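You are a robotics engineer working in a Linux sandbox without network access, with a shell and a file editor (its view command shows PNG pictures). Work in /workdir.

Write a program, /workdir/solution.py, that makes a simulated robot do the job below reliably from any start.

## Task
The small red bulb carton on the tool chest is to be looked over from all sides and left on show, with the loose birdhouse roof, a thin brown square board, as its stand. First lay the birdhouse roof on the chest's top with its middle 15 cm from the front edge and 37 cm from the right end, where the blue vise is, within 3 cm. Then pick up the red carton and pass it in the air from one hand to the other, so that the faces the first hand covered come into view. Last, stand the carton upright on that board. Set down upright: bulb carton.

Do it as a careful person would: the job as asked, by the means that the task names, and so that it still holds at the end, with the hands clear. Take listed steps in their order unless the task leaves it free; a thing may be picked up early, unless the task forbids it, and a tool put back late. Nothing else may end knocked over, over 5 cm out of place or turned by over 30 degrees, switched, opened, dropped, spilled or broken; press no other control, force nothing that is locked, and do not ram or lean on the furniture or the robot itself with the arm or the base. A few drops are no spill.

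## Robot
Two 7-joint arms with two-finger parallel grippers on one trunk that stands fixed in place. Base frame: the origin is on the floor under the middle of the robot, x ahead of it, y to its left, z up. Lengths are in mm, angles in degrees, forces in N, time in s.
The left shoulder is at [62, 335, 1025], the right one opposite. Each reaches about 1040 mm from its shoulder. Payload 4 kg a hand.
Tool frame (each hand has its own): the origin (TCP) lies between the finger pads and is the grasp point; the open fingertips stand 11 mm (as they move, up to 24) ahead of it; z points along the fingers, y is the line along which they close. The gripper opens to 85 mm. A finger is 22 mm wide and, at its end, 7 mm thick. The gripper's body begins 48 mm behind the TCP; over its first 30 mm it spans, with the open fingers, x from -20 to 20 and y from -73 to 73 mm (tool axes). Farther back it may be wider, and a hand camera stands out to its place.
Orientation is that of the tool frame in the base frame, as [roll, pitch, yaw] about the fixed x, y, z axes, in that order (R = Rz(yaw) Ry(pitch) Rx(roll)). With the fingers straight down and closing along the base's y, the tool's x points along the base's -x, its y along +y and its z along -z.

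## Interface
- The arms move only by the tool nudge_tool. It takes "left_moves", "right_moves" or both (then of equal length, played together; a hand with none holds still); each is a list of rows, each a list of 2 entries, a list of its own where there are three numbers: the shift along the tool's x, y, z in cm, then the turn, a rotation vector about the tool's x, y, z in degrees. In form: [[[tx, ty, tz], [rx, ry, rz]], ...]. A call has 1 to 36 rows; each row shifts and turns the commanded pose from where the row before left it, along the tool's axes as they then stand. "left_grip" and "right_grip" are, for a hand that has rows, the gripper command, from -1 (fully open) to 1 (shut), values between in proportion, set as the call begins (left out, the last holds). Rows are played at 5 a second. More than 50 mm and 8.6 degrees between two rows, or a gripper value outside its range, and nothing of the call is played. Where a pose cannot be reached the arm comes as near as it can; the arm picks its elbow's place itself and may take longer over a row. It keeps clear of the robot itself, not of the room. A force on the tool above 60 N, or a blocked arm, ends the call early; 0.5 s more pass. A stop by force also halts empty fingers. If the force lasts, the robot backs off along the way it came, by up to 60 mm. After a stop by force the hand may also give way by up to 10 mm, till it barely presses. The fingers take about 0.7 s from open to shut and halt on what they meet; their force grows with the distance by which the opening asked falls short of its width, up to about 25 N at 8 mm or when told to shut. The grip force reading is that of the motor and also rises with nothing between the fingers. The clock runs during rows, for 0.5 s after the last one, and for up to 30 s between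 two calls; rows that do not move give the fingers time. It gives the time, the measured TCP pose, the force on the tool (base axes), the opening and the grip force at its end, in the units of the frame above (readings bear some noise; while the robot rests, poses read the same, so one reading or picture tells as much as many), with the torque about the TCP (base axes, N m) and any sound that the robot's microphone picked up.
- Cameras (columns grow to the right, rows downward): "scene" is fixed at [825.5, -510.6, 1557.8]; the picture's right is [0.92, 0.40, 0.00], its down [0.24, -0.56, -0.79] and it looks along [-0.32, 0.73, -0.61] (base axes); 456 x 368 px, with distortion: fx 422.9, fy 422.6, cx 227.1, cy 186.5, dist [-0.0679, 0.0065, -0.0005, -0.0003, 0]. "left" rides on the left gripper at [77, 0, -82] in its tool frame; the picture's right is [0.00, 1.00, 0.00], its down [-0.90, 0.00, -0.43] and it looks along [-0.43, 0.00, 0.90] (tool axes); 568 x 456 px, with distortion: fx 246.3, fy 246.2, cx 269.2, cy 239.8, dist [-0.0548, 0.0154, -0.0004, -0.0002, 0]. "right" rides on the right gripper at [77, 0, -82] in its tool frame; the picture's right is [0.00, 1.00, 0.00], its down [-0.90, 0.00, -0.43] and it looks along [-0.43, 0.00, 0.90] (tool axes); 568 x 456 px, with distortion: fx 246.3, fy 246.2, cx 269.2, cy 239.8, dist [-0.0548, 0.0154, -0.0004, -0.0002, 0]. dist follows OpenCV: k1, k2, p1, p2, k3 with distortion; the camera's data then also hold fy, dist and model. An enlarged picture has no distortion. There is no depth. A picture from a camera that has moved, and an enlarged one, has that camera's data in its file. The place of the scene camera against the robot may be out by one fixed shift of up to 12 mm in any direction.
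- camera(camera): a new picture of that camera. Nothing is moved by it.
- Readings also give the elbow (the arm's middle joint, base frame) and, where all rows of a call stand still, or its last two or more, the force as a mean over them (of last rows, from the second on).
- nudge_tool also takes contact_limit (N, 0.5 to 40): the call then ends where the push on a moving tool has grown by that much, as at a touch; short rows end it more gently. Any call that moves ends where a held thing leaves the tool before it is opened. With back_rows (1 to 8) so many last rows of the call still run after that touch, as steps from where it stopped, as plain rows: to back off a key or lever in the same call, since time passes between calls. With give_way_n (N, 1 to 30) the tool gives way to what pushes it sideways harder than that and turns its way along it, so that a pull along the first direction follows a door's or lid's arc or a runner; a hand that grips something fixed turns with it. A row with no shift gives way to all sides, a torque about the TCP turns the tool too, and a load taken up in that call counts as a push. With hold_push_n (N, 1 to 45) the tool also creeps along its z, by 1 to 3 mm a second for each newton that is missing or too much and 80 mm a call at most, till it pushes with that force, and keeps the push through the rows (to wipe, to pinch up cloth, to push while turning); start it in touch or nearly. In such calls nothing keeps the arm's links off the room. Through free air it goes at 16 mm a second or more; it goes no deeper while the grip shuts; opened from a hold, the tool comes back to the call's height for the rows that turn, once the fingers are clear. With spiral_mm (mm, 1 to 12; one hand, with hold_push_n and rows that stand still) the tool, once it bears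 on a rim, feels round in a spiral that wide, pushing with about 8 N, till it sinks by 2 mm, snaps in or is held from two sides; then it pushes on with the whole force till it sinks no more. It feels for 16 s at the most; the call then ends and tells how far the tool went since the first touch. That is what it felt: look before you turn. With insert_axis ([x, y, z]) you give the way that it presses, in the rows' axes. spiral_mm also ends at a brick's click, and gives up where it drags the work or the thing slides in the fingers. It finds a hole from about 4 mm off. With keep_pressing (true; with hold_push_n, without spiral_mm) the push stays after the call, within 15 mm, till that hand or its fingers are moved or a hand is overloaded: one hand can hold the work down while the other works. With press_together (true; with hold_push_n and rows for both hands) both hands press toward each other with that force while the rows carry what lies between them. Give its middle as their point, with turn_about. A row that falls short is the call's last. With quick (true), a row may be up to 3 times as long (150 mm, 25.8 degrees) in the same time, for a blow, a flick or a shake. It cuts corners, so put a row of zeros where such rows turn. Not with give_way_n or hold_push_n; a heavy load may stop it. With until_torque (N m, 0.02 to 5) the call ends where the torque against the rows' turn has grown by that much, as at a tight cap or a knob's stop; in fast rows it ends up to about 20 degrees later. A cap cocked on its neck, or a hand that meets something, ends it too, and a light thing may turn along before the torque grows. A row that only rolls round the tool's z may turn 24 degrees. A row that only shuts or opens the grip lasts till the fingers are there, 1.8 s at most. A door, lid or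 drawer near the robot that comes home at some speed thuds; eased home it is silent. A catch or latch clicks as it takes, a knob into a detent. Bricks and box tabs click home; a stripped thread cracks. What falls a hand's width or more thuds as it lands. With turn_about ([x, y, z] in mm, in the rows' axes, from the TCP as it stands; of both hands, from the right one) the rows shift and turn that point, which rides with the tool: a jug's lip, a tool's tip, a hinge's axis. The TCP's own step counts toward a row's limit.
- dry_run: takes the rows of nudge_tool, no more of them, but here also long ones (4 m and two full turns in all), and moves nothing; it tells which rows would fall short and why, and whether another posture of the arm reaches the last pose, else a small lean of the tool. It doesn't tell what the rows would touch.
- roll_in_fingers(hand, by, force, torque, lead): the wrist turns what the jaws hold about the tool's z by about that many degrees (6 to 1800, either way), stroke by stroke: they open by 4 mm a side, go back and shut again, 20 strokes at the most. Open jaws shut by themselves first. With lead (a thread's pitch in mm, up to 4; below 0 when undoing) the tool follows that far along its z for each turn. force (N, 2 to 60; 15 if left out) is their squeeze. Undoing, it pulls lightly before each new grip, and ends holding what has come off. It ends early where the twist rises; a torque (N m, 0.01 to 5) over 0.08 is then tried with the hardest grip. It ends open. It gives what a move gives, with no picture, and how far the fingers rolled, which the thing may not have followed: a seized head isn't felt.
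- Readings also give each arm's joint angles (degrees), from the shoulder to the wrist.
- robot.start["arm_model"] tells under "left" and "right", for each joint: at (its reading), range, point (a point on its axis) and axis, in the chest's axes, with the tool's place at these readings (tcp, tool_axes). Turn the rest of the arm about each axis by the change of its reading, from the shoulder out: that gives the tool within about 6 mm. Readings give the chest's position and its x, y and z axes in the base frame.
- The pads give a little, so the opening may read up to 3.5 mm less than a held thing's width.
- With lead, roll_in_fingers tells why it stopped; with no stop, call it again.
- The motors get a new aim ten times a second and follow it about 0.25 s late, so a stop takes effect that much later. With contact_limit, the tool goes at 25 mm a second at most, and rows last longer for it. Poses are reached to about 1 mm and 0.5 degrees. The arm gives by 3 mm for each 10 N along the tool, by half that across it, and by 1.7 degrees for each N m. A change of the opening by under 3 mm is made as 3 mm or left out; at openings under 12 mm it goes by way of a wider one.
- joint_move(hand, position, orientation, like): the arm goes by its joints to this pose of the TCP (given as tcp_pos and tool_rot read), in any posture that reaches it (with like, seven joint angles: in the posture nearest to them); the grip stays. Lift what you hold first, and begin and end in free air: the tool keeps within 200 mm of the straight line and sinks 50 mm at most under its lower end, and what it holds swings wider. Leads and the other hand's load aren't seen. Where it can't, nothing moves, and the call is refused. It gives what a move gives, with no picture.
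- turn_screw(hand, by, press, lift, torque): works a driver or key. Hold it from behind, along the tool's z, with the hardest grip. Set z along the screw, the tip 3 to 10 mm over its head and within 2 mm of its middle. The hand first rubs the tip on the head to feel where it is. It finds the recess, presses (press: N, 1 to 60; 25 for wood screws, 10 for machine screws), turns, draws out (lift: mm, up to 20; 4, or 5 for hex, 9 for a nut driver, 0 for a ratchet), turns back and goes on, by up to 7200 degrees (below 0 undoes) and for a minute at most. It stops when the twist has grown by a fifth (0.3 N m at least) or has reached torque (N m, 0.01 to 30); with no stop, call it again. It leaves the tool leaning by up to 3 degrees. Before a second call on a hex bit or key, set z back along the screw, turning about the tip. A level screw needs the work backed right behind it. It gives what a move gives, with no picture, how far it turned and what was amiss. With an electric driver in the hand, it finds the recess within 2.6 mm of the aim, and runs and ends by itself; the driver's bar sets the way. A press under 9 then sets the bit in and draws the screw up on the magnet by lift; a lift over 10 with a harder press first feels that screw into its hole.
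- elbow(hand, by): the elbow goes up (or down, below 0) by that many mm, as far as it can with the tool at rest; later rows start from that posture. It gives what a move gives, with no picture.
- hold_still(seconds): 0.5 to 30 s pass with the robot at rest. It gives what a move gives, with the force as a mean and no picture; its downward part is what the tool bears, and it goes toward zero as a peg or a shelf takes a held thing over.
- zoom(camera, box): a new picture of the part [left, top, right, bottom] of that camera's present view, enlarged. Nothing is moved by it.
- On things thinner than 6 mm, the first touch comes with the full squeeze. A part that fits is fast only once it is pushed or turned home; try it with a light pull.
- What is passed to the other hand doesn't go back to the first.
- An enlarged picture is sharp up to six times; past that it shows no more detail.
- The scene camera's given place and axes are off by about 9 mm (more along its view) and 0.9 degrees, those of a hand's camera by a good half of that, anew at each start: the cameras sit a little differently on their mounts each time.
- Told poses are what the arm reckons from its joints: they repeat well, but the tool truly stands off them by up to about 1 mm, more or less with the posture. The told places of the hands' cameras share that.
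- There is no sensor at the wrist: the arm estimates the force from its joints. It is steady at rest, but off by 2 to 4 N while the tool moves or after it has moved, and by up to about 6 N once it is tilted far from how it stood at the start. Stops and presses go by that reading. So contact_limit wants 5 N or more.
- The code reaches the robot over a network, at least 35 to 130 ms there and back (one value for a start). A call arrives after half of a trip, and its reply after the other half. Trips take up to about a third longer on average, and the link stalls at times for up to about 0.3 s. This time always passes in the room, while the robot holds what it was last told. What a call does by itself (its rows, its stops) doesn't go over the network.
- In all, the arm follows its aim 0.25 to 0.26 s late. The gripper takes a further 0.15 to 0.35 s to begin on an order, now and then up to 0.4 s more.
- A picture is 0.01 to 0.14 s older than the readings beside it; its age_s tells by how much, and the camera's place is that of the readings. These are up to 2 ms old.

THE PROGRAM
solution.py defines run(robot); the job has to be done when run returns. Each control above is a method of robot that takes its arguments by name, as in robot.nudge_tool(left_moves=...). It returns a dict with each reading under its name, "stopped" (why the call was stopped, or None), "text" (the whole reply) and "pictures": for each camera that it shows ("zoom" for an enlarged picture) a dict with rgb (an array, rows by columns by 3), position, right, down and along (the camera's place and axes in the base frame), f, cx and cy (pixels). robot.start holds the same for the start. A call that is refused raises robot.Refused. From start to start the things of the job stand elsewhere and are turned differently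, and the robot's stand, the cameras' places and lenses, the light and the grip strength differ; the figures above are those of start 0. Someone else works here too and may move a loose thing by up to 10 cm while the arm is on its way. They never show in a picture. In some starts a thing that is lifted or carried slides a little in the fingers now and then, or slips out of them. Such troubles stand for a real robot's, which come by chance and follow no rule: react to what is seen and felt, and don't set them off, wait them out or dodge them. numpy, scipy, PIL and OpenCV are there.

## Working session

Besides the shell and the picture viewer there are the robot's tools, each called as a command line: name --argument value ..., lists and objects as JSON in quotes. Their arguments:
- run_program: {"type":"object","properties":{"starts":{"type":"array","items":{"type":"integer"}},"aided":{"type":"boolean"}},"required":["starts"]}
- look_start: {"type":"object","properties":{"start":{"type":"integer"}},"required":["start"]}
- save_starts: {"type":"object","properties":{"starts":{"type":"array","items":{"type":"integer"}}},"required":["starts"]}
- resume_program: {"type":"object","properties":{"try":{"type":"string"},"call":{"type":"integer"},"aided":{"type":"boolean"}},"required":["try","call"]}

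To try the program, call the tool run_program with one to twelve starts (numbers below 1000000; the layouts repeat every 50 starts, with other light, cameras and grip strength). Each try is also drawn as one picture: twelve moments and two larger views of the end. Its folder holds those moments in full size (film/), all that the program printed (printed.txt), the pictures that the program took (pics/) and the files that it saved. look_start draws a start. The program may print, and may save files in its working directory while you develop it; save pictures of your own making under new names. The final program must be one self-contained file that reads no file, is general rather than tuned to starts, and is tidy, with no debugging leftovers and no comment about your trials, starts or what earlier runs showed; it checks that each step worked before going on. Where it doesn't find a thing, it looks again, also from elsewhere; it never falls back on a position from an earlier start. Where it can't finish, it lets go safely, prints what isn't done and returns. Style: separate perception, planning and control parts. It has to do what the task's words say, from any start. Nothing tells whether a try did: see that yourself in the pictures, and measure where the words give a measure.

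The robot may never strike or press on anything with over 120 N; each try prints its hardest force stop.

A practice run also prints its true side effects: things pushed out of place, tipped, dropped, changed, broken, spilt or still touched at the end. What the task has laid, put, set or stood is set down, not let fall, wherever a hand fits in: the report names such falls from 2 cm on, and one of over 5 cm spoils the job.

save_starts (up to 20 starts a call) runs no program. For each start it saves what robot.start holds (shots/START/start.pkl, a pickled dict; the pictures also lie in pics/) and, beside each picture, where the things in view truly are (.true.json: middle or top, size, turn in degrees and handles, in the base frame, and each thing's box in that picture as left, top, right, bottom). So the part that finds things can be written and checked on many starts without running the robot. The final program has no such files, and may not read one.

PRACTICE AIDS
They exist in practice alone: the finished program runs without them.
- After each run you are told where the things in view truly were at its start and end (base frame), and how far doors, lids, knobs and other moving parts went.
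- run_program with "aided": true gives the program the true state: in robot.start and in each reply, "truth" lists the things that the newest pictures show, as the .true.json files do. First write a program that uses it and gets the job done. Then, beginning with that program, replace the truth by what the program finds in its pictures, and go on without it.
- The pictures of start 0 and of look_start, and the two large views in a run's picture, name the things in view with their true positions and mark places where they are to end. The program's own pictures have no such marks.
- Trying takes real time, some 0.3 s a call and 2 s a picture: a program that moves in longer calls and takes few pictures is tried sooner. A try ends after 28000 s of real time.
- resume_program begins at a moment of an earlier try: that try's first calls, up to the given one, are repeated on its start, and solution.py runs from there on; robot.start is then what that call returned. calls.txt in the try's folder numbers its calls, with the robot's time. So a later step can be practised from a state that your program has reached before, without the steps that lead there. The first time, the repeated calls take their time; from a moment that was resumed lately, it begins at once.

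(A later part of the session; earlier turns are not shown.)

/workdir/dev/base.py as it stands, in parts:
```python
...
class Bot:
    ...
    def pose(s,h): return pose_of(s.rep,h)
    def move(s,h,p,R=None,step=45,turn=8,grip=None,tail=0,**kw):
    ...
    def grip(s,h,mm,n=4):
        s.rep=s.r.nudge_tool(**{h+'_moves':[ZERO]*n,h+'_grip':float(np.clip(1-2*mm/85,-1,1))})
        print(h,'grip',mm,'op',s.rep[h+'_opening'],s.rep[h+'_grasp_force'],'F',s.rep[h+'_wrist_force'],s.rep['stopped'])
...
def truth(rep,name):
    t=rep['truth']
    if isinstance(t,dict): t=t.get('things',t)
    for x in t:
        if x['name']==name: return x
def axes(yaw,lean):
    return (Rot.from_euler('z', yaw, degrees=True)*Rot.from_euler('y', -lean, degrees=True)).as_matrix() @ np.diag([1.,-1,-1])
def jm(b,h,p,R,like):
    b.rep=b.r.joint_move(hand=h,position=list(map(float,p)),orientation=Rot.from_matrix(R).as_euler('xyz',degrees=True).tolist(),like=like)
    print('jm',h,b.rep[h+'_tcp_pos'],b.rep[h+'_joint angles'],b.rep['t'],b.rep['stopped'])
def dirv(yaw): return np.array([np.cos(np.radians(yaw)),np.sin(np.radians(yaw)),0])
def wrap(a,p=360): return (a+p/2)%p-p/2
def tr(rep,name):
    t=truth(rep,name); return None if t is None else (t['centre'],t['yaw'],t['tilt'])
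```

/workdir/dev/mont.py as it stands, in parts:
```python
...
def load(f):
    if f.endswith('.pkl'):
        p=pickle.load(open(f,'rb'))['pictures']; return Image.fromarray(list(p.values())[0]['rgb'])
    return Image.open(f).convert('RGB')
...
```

View /workdir/pics/t.png

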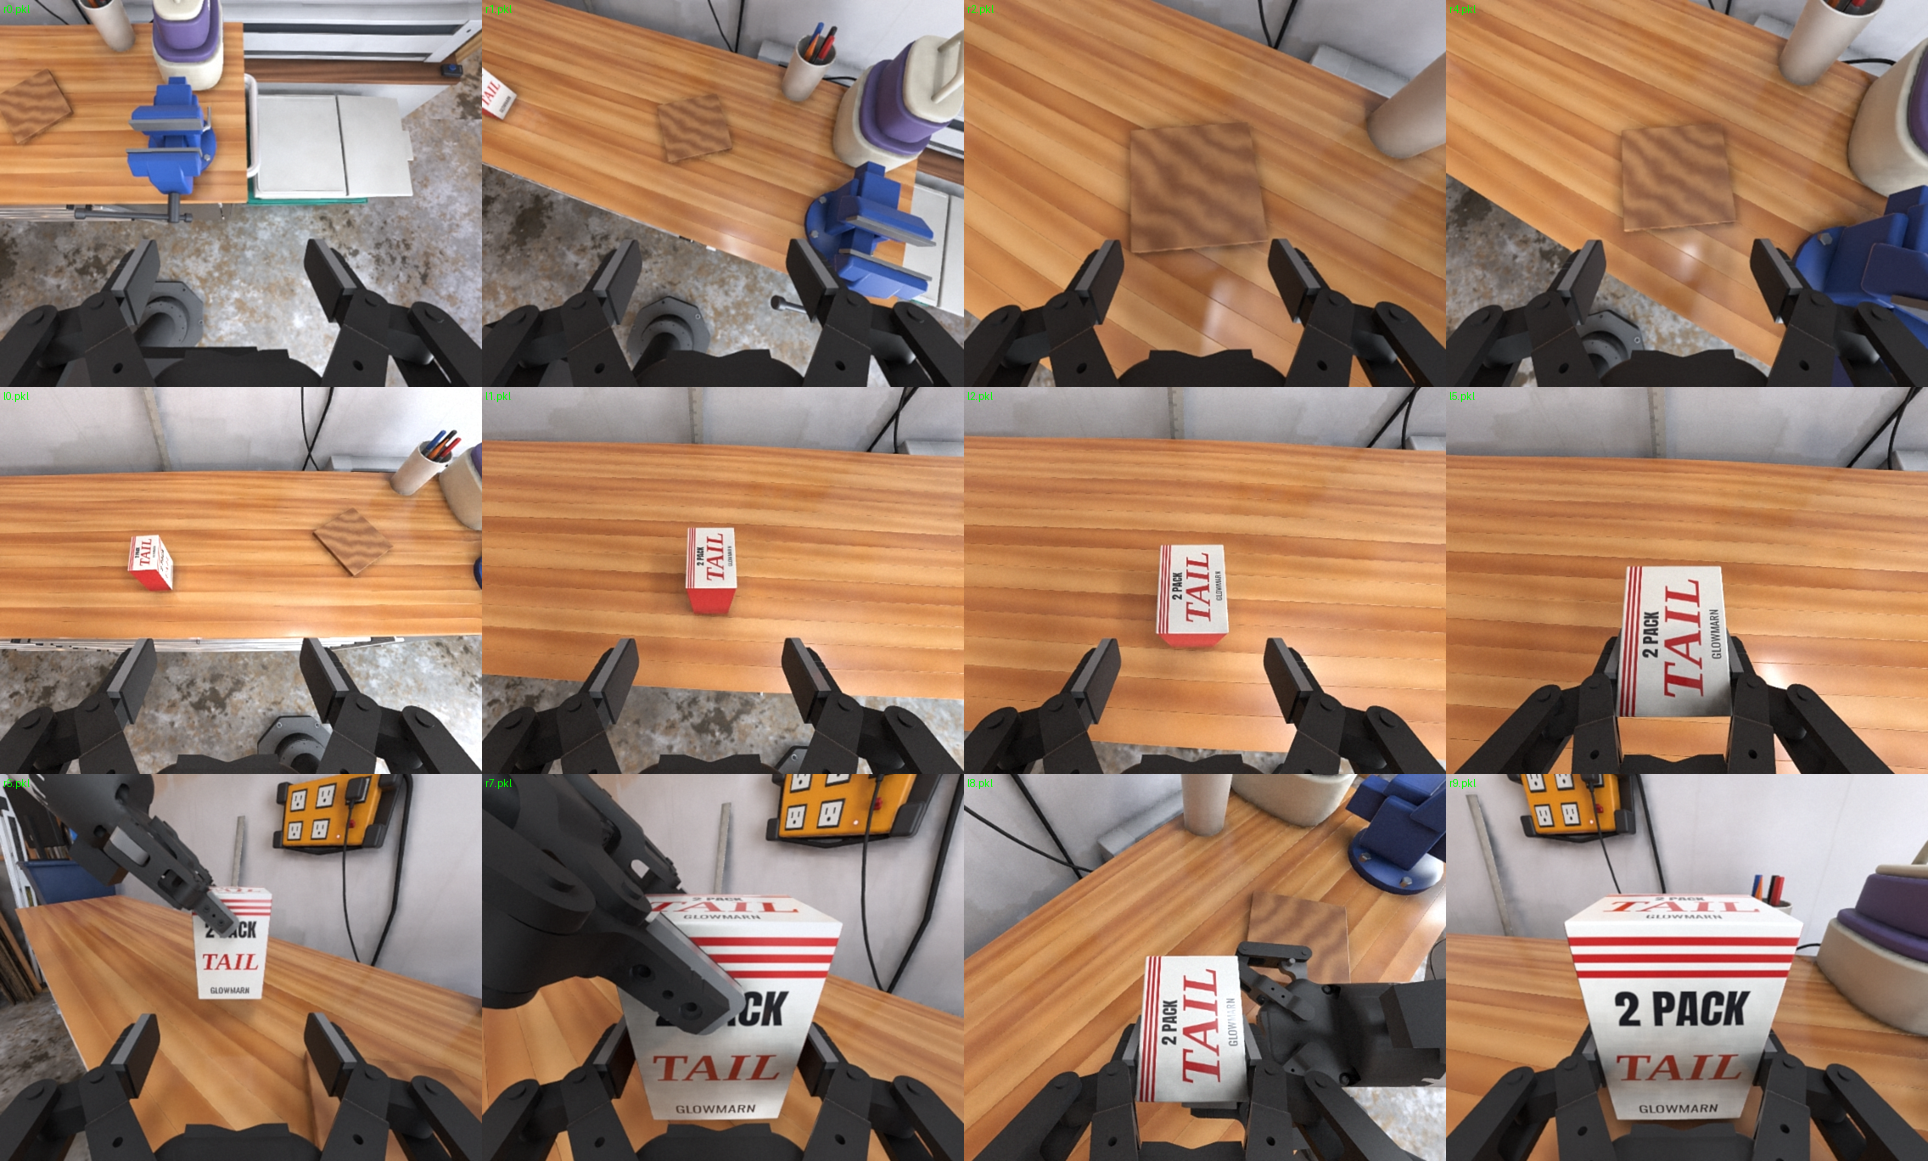

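View /workdir/runs/005_start0/film.png

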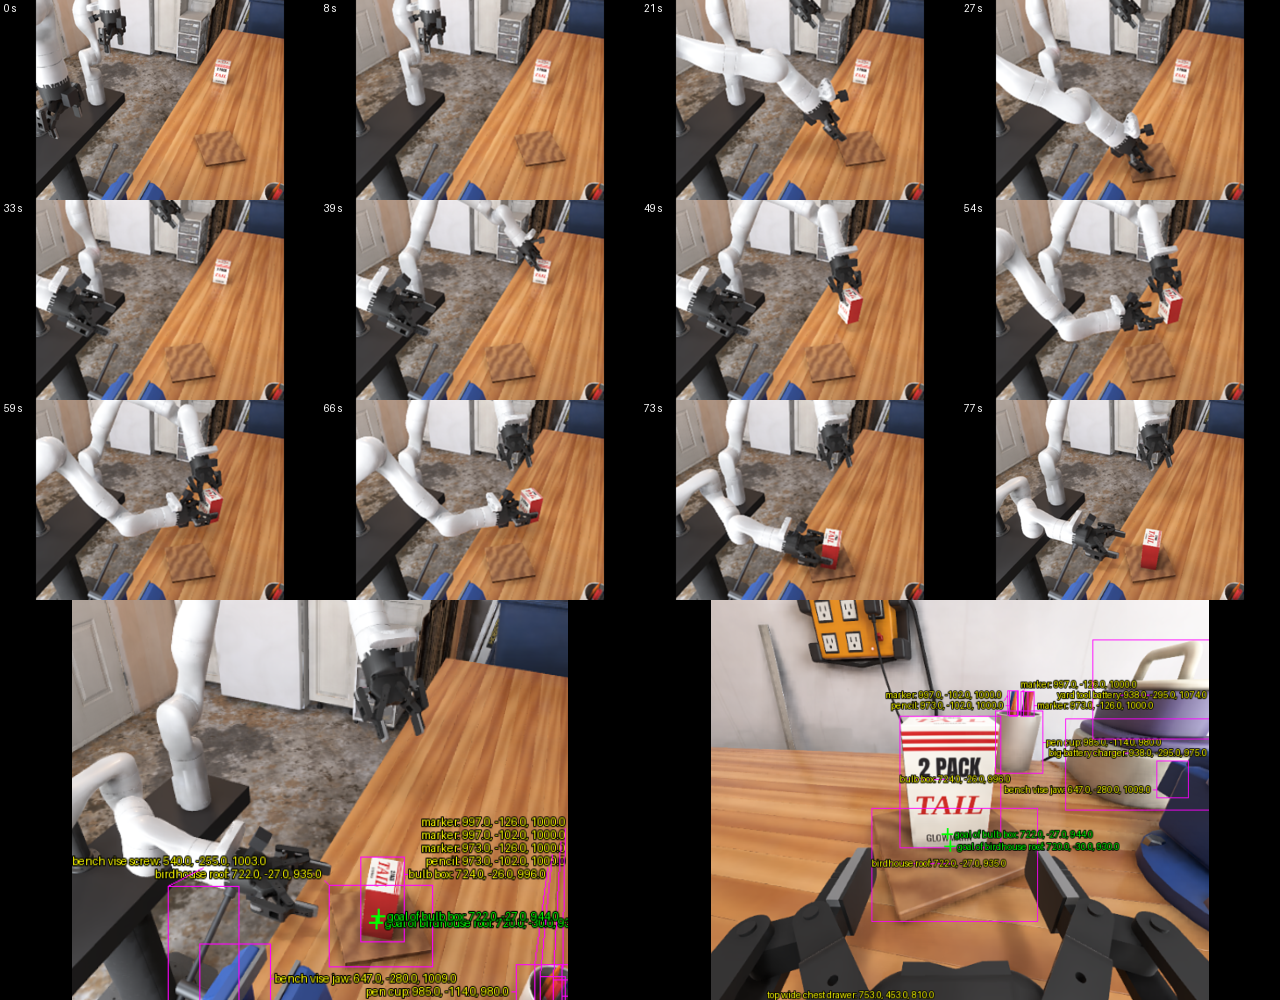

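```bash
cd /workdir && python3 -c "
import json
print({tuple(t['handles'][0][i]-t['centre'][i] for i in range(3)) for s in range(30) for c in ['right'] for t in json.load(open(f'shots/{s}/pics/000_{c}.true.json'))['things'] if t['name']=='bench vise screw'})"
cat dev/base.py > solution.py; cat >> solution.py <<'EOF'
SH={'left':np.array([62,335,1025.]),'right':np.array([62,-335,1025.])}
def reach(h,p,R): return np.linalg.norm(p-R[:,2]*310-SH[h])
def run(robot):
    b=Bot(robot)
    def shot(cam,name):
        r=robot.camera(camera=cam); r['state']={k:v for k,v in b.rep.items() if k not in('pictures','text')}
        pickle.dump(r,open(name+'.pkl','wb')); print('SHOT',name,tr(r,'birdhouse roof'),tr(r,'bulb box')); return r
    V=truth(robot.start,'bench vise jaw')
    goal=np.array(V['centre'][:2])+[73,250]
    jm(b,'right',[500,-380,1250],axes(0,35),[0,-10,0,90,0,65,0])
    jm(b,'left',[520,380,1250],axes(0,45),[0,-10,0,90,0,50,0])
    shot('right','r0'); C=truth(shot('left','l0'),'bulb box')
    b.move('right',[540,-20,1230],axes(10,40))
    B=truth(shot('right','r1'),'birdhouse roof')
    for k in range(3):
        c=np.array(B['centre'],float)
        yaw=np.degrees(np.arctan2(c[1]+335,c[0]-62))*.7
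        lean=next(l for l in (35,40,45,50,55,60,65) if reach('right',np.r_[c[:2],975],axes(yaw,l))<705)
        R=axes(yaw,lean)
        b.move('right',np.r_[c[:2],1040]-dirv(yaw)*90,R)
        B=truth(shot('right',f'r2_{k}'),'birdhouse roof')
        if np.linalg.norm(np.array(B['centre'])-c)<5: break
    p=np.r_[c[:2],941]-R[:,2]*11+R[:,0]*11
    b.move('right',p+[0,0,20],R)
    r=b.move('right',p+[0,0,-10],R,step=5,contact_limit=6)
    q,R=b.pose('right')
    d=goal-c[:2]
    r=b.move('right',q+np.r_[d,0],R,step=15,hold_push_n=8,insert_axis=(R.T@[0,0,-1]).tolist())
    q,_=b.pose('right')
    b.move('right',q+[0,0,30],R)
    b.move('right',q+[0,0,100]-dirv(yaw)*100,R)
    r=shot('right','r4'); print(goal)
    jm(b,'right',[520,-90,1130],axes(30,85),[25,30,0,125,0,-60,0])
    C=truth(shot('left','l0b'),'bulb box')
    for k in range(3):
        c=np.array(C['centre'],float)
        rad=np.degrees(np.arctan2(c[1]-335,c[0]-62))
        yaw=rad+wrap(C['yaw']-rad,90)
        along70=abs(wrap(yaw-C['yaw'],180))<45
        depth,width=(70,50) if along70 else (50,70)
        g=c+[0,0,55-18]-dirv(yaw)*(depth/2-22)
        lean=next(l for l in (45,50,55,60,65,70,75,80) if reach('left',g+[0,0,45],axes(yaw,l))<710 or l==80)
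        R=axes(yaw,lean)
        print('yaw',yaw,width,lean)
        b.move('left',g-R[:,2]*90+[0,0,70],R); C=truth(shot('left',f'l1_{k}'),'bulb box')
        if np.linalg.norm(np.array(C['centre'])-c)>3: continue
        b.move('left',g-R[:,2]*60,R); C=truth(shot('left',f'l2_{k}'),'bulb box')
        if np.linalg.norm(np.array(C['centre'])-c)<3: break
    b.move('left',g,R,step=10,contact_limit=6); shot('left','l3')
    b.grip('left',width+4); b.grip('left',width-3)
    b.move('left',g+[0,0,45],R,step=15)
    r=shot('left','l5')
    H=np.array([goal[0]+30,goal[1]+230,985+45])
    R=axes(-45,lean)
    b.move('left',H+[0,0,37]-dirv(-45)*(depth/2-22),R,step=25,turn=6)
    r=shot('left','l6')
    R2=axes(45,85)
    g2=H+[0,0,-15]-dirv(45)*(width/2-22)
    b.move('right',g2-R2[:,2]*130,R2)
    r=shot('right','r5')
    b.move('right',g2-R2[:,2]*60,R2)
    r=shot('right','r6')
    if abs(truth(r,'bulb box')['centre'][2]-H[2])>10:
        shot('left','lx'); shot('scene','sx'); print('LOST'); return
    r=b.move('right',g2,R2,step=10,contact_limit=6)
    shot('right','r7')
    b.grip('right',depth+4); b.grip('right',depth-3)
    b.grip('left',85)
    q,R=b.pose('left')
    b.move('left',q-R[:,2]*120,R,step=20)
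    r=shot('right','r8')
    Bn=np.array(truth(shot('left','l9'),'birdhouse roof')['centre'])
    R3=axes(0,85)
    g3=np.r_[Bn[:2],941+40]-dirv(0)*(width/2-22)
    b.move('right',g3+[0,0,34],R3,step=25,turn=6)
    shot('right','r9'); shot('left','l10')
    r=b.move('right',g3+[0,0,-8],R3,step=3,contact_limit=5)
    b.grip('right',85)
    q,_=b.pose('right')
    b.move('right',q-R3[:,2]*100,R3,step=20)
    r=shot('right','r10')
    shot('left','l11')
EOF
```

```text
{(-9.0, 75.0, 39.0)}
```

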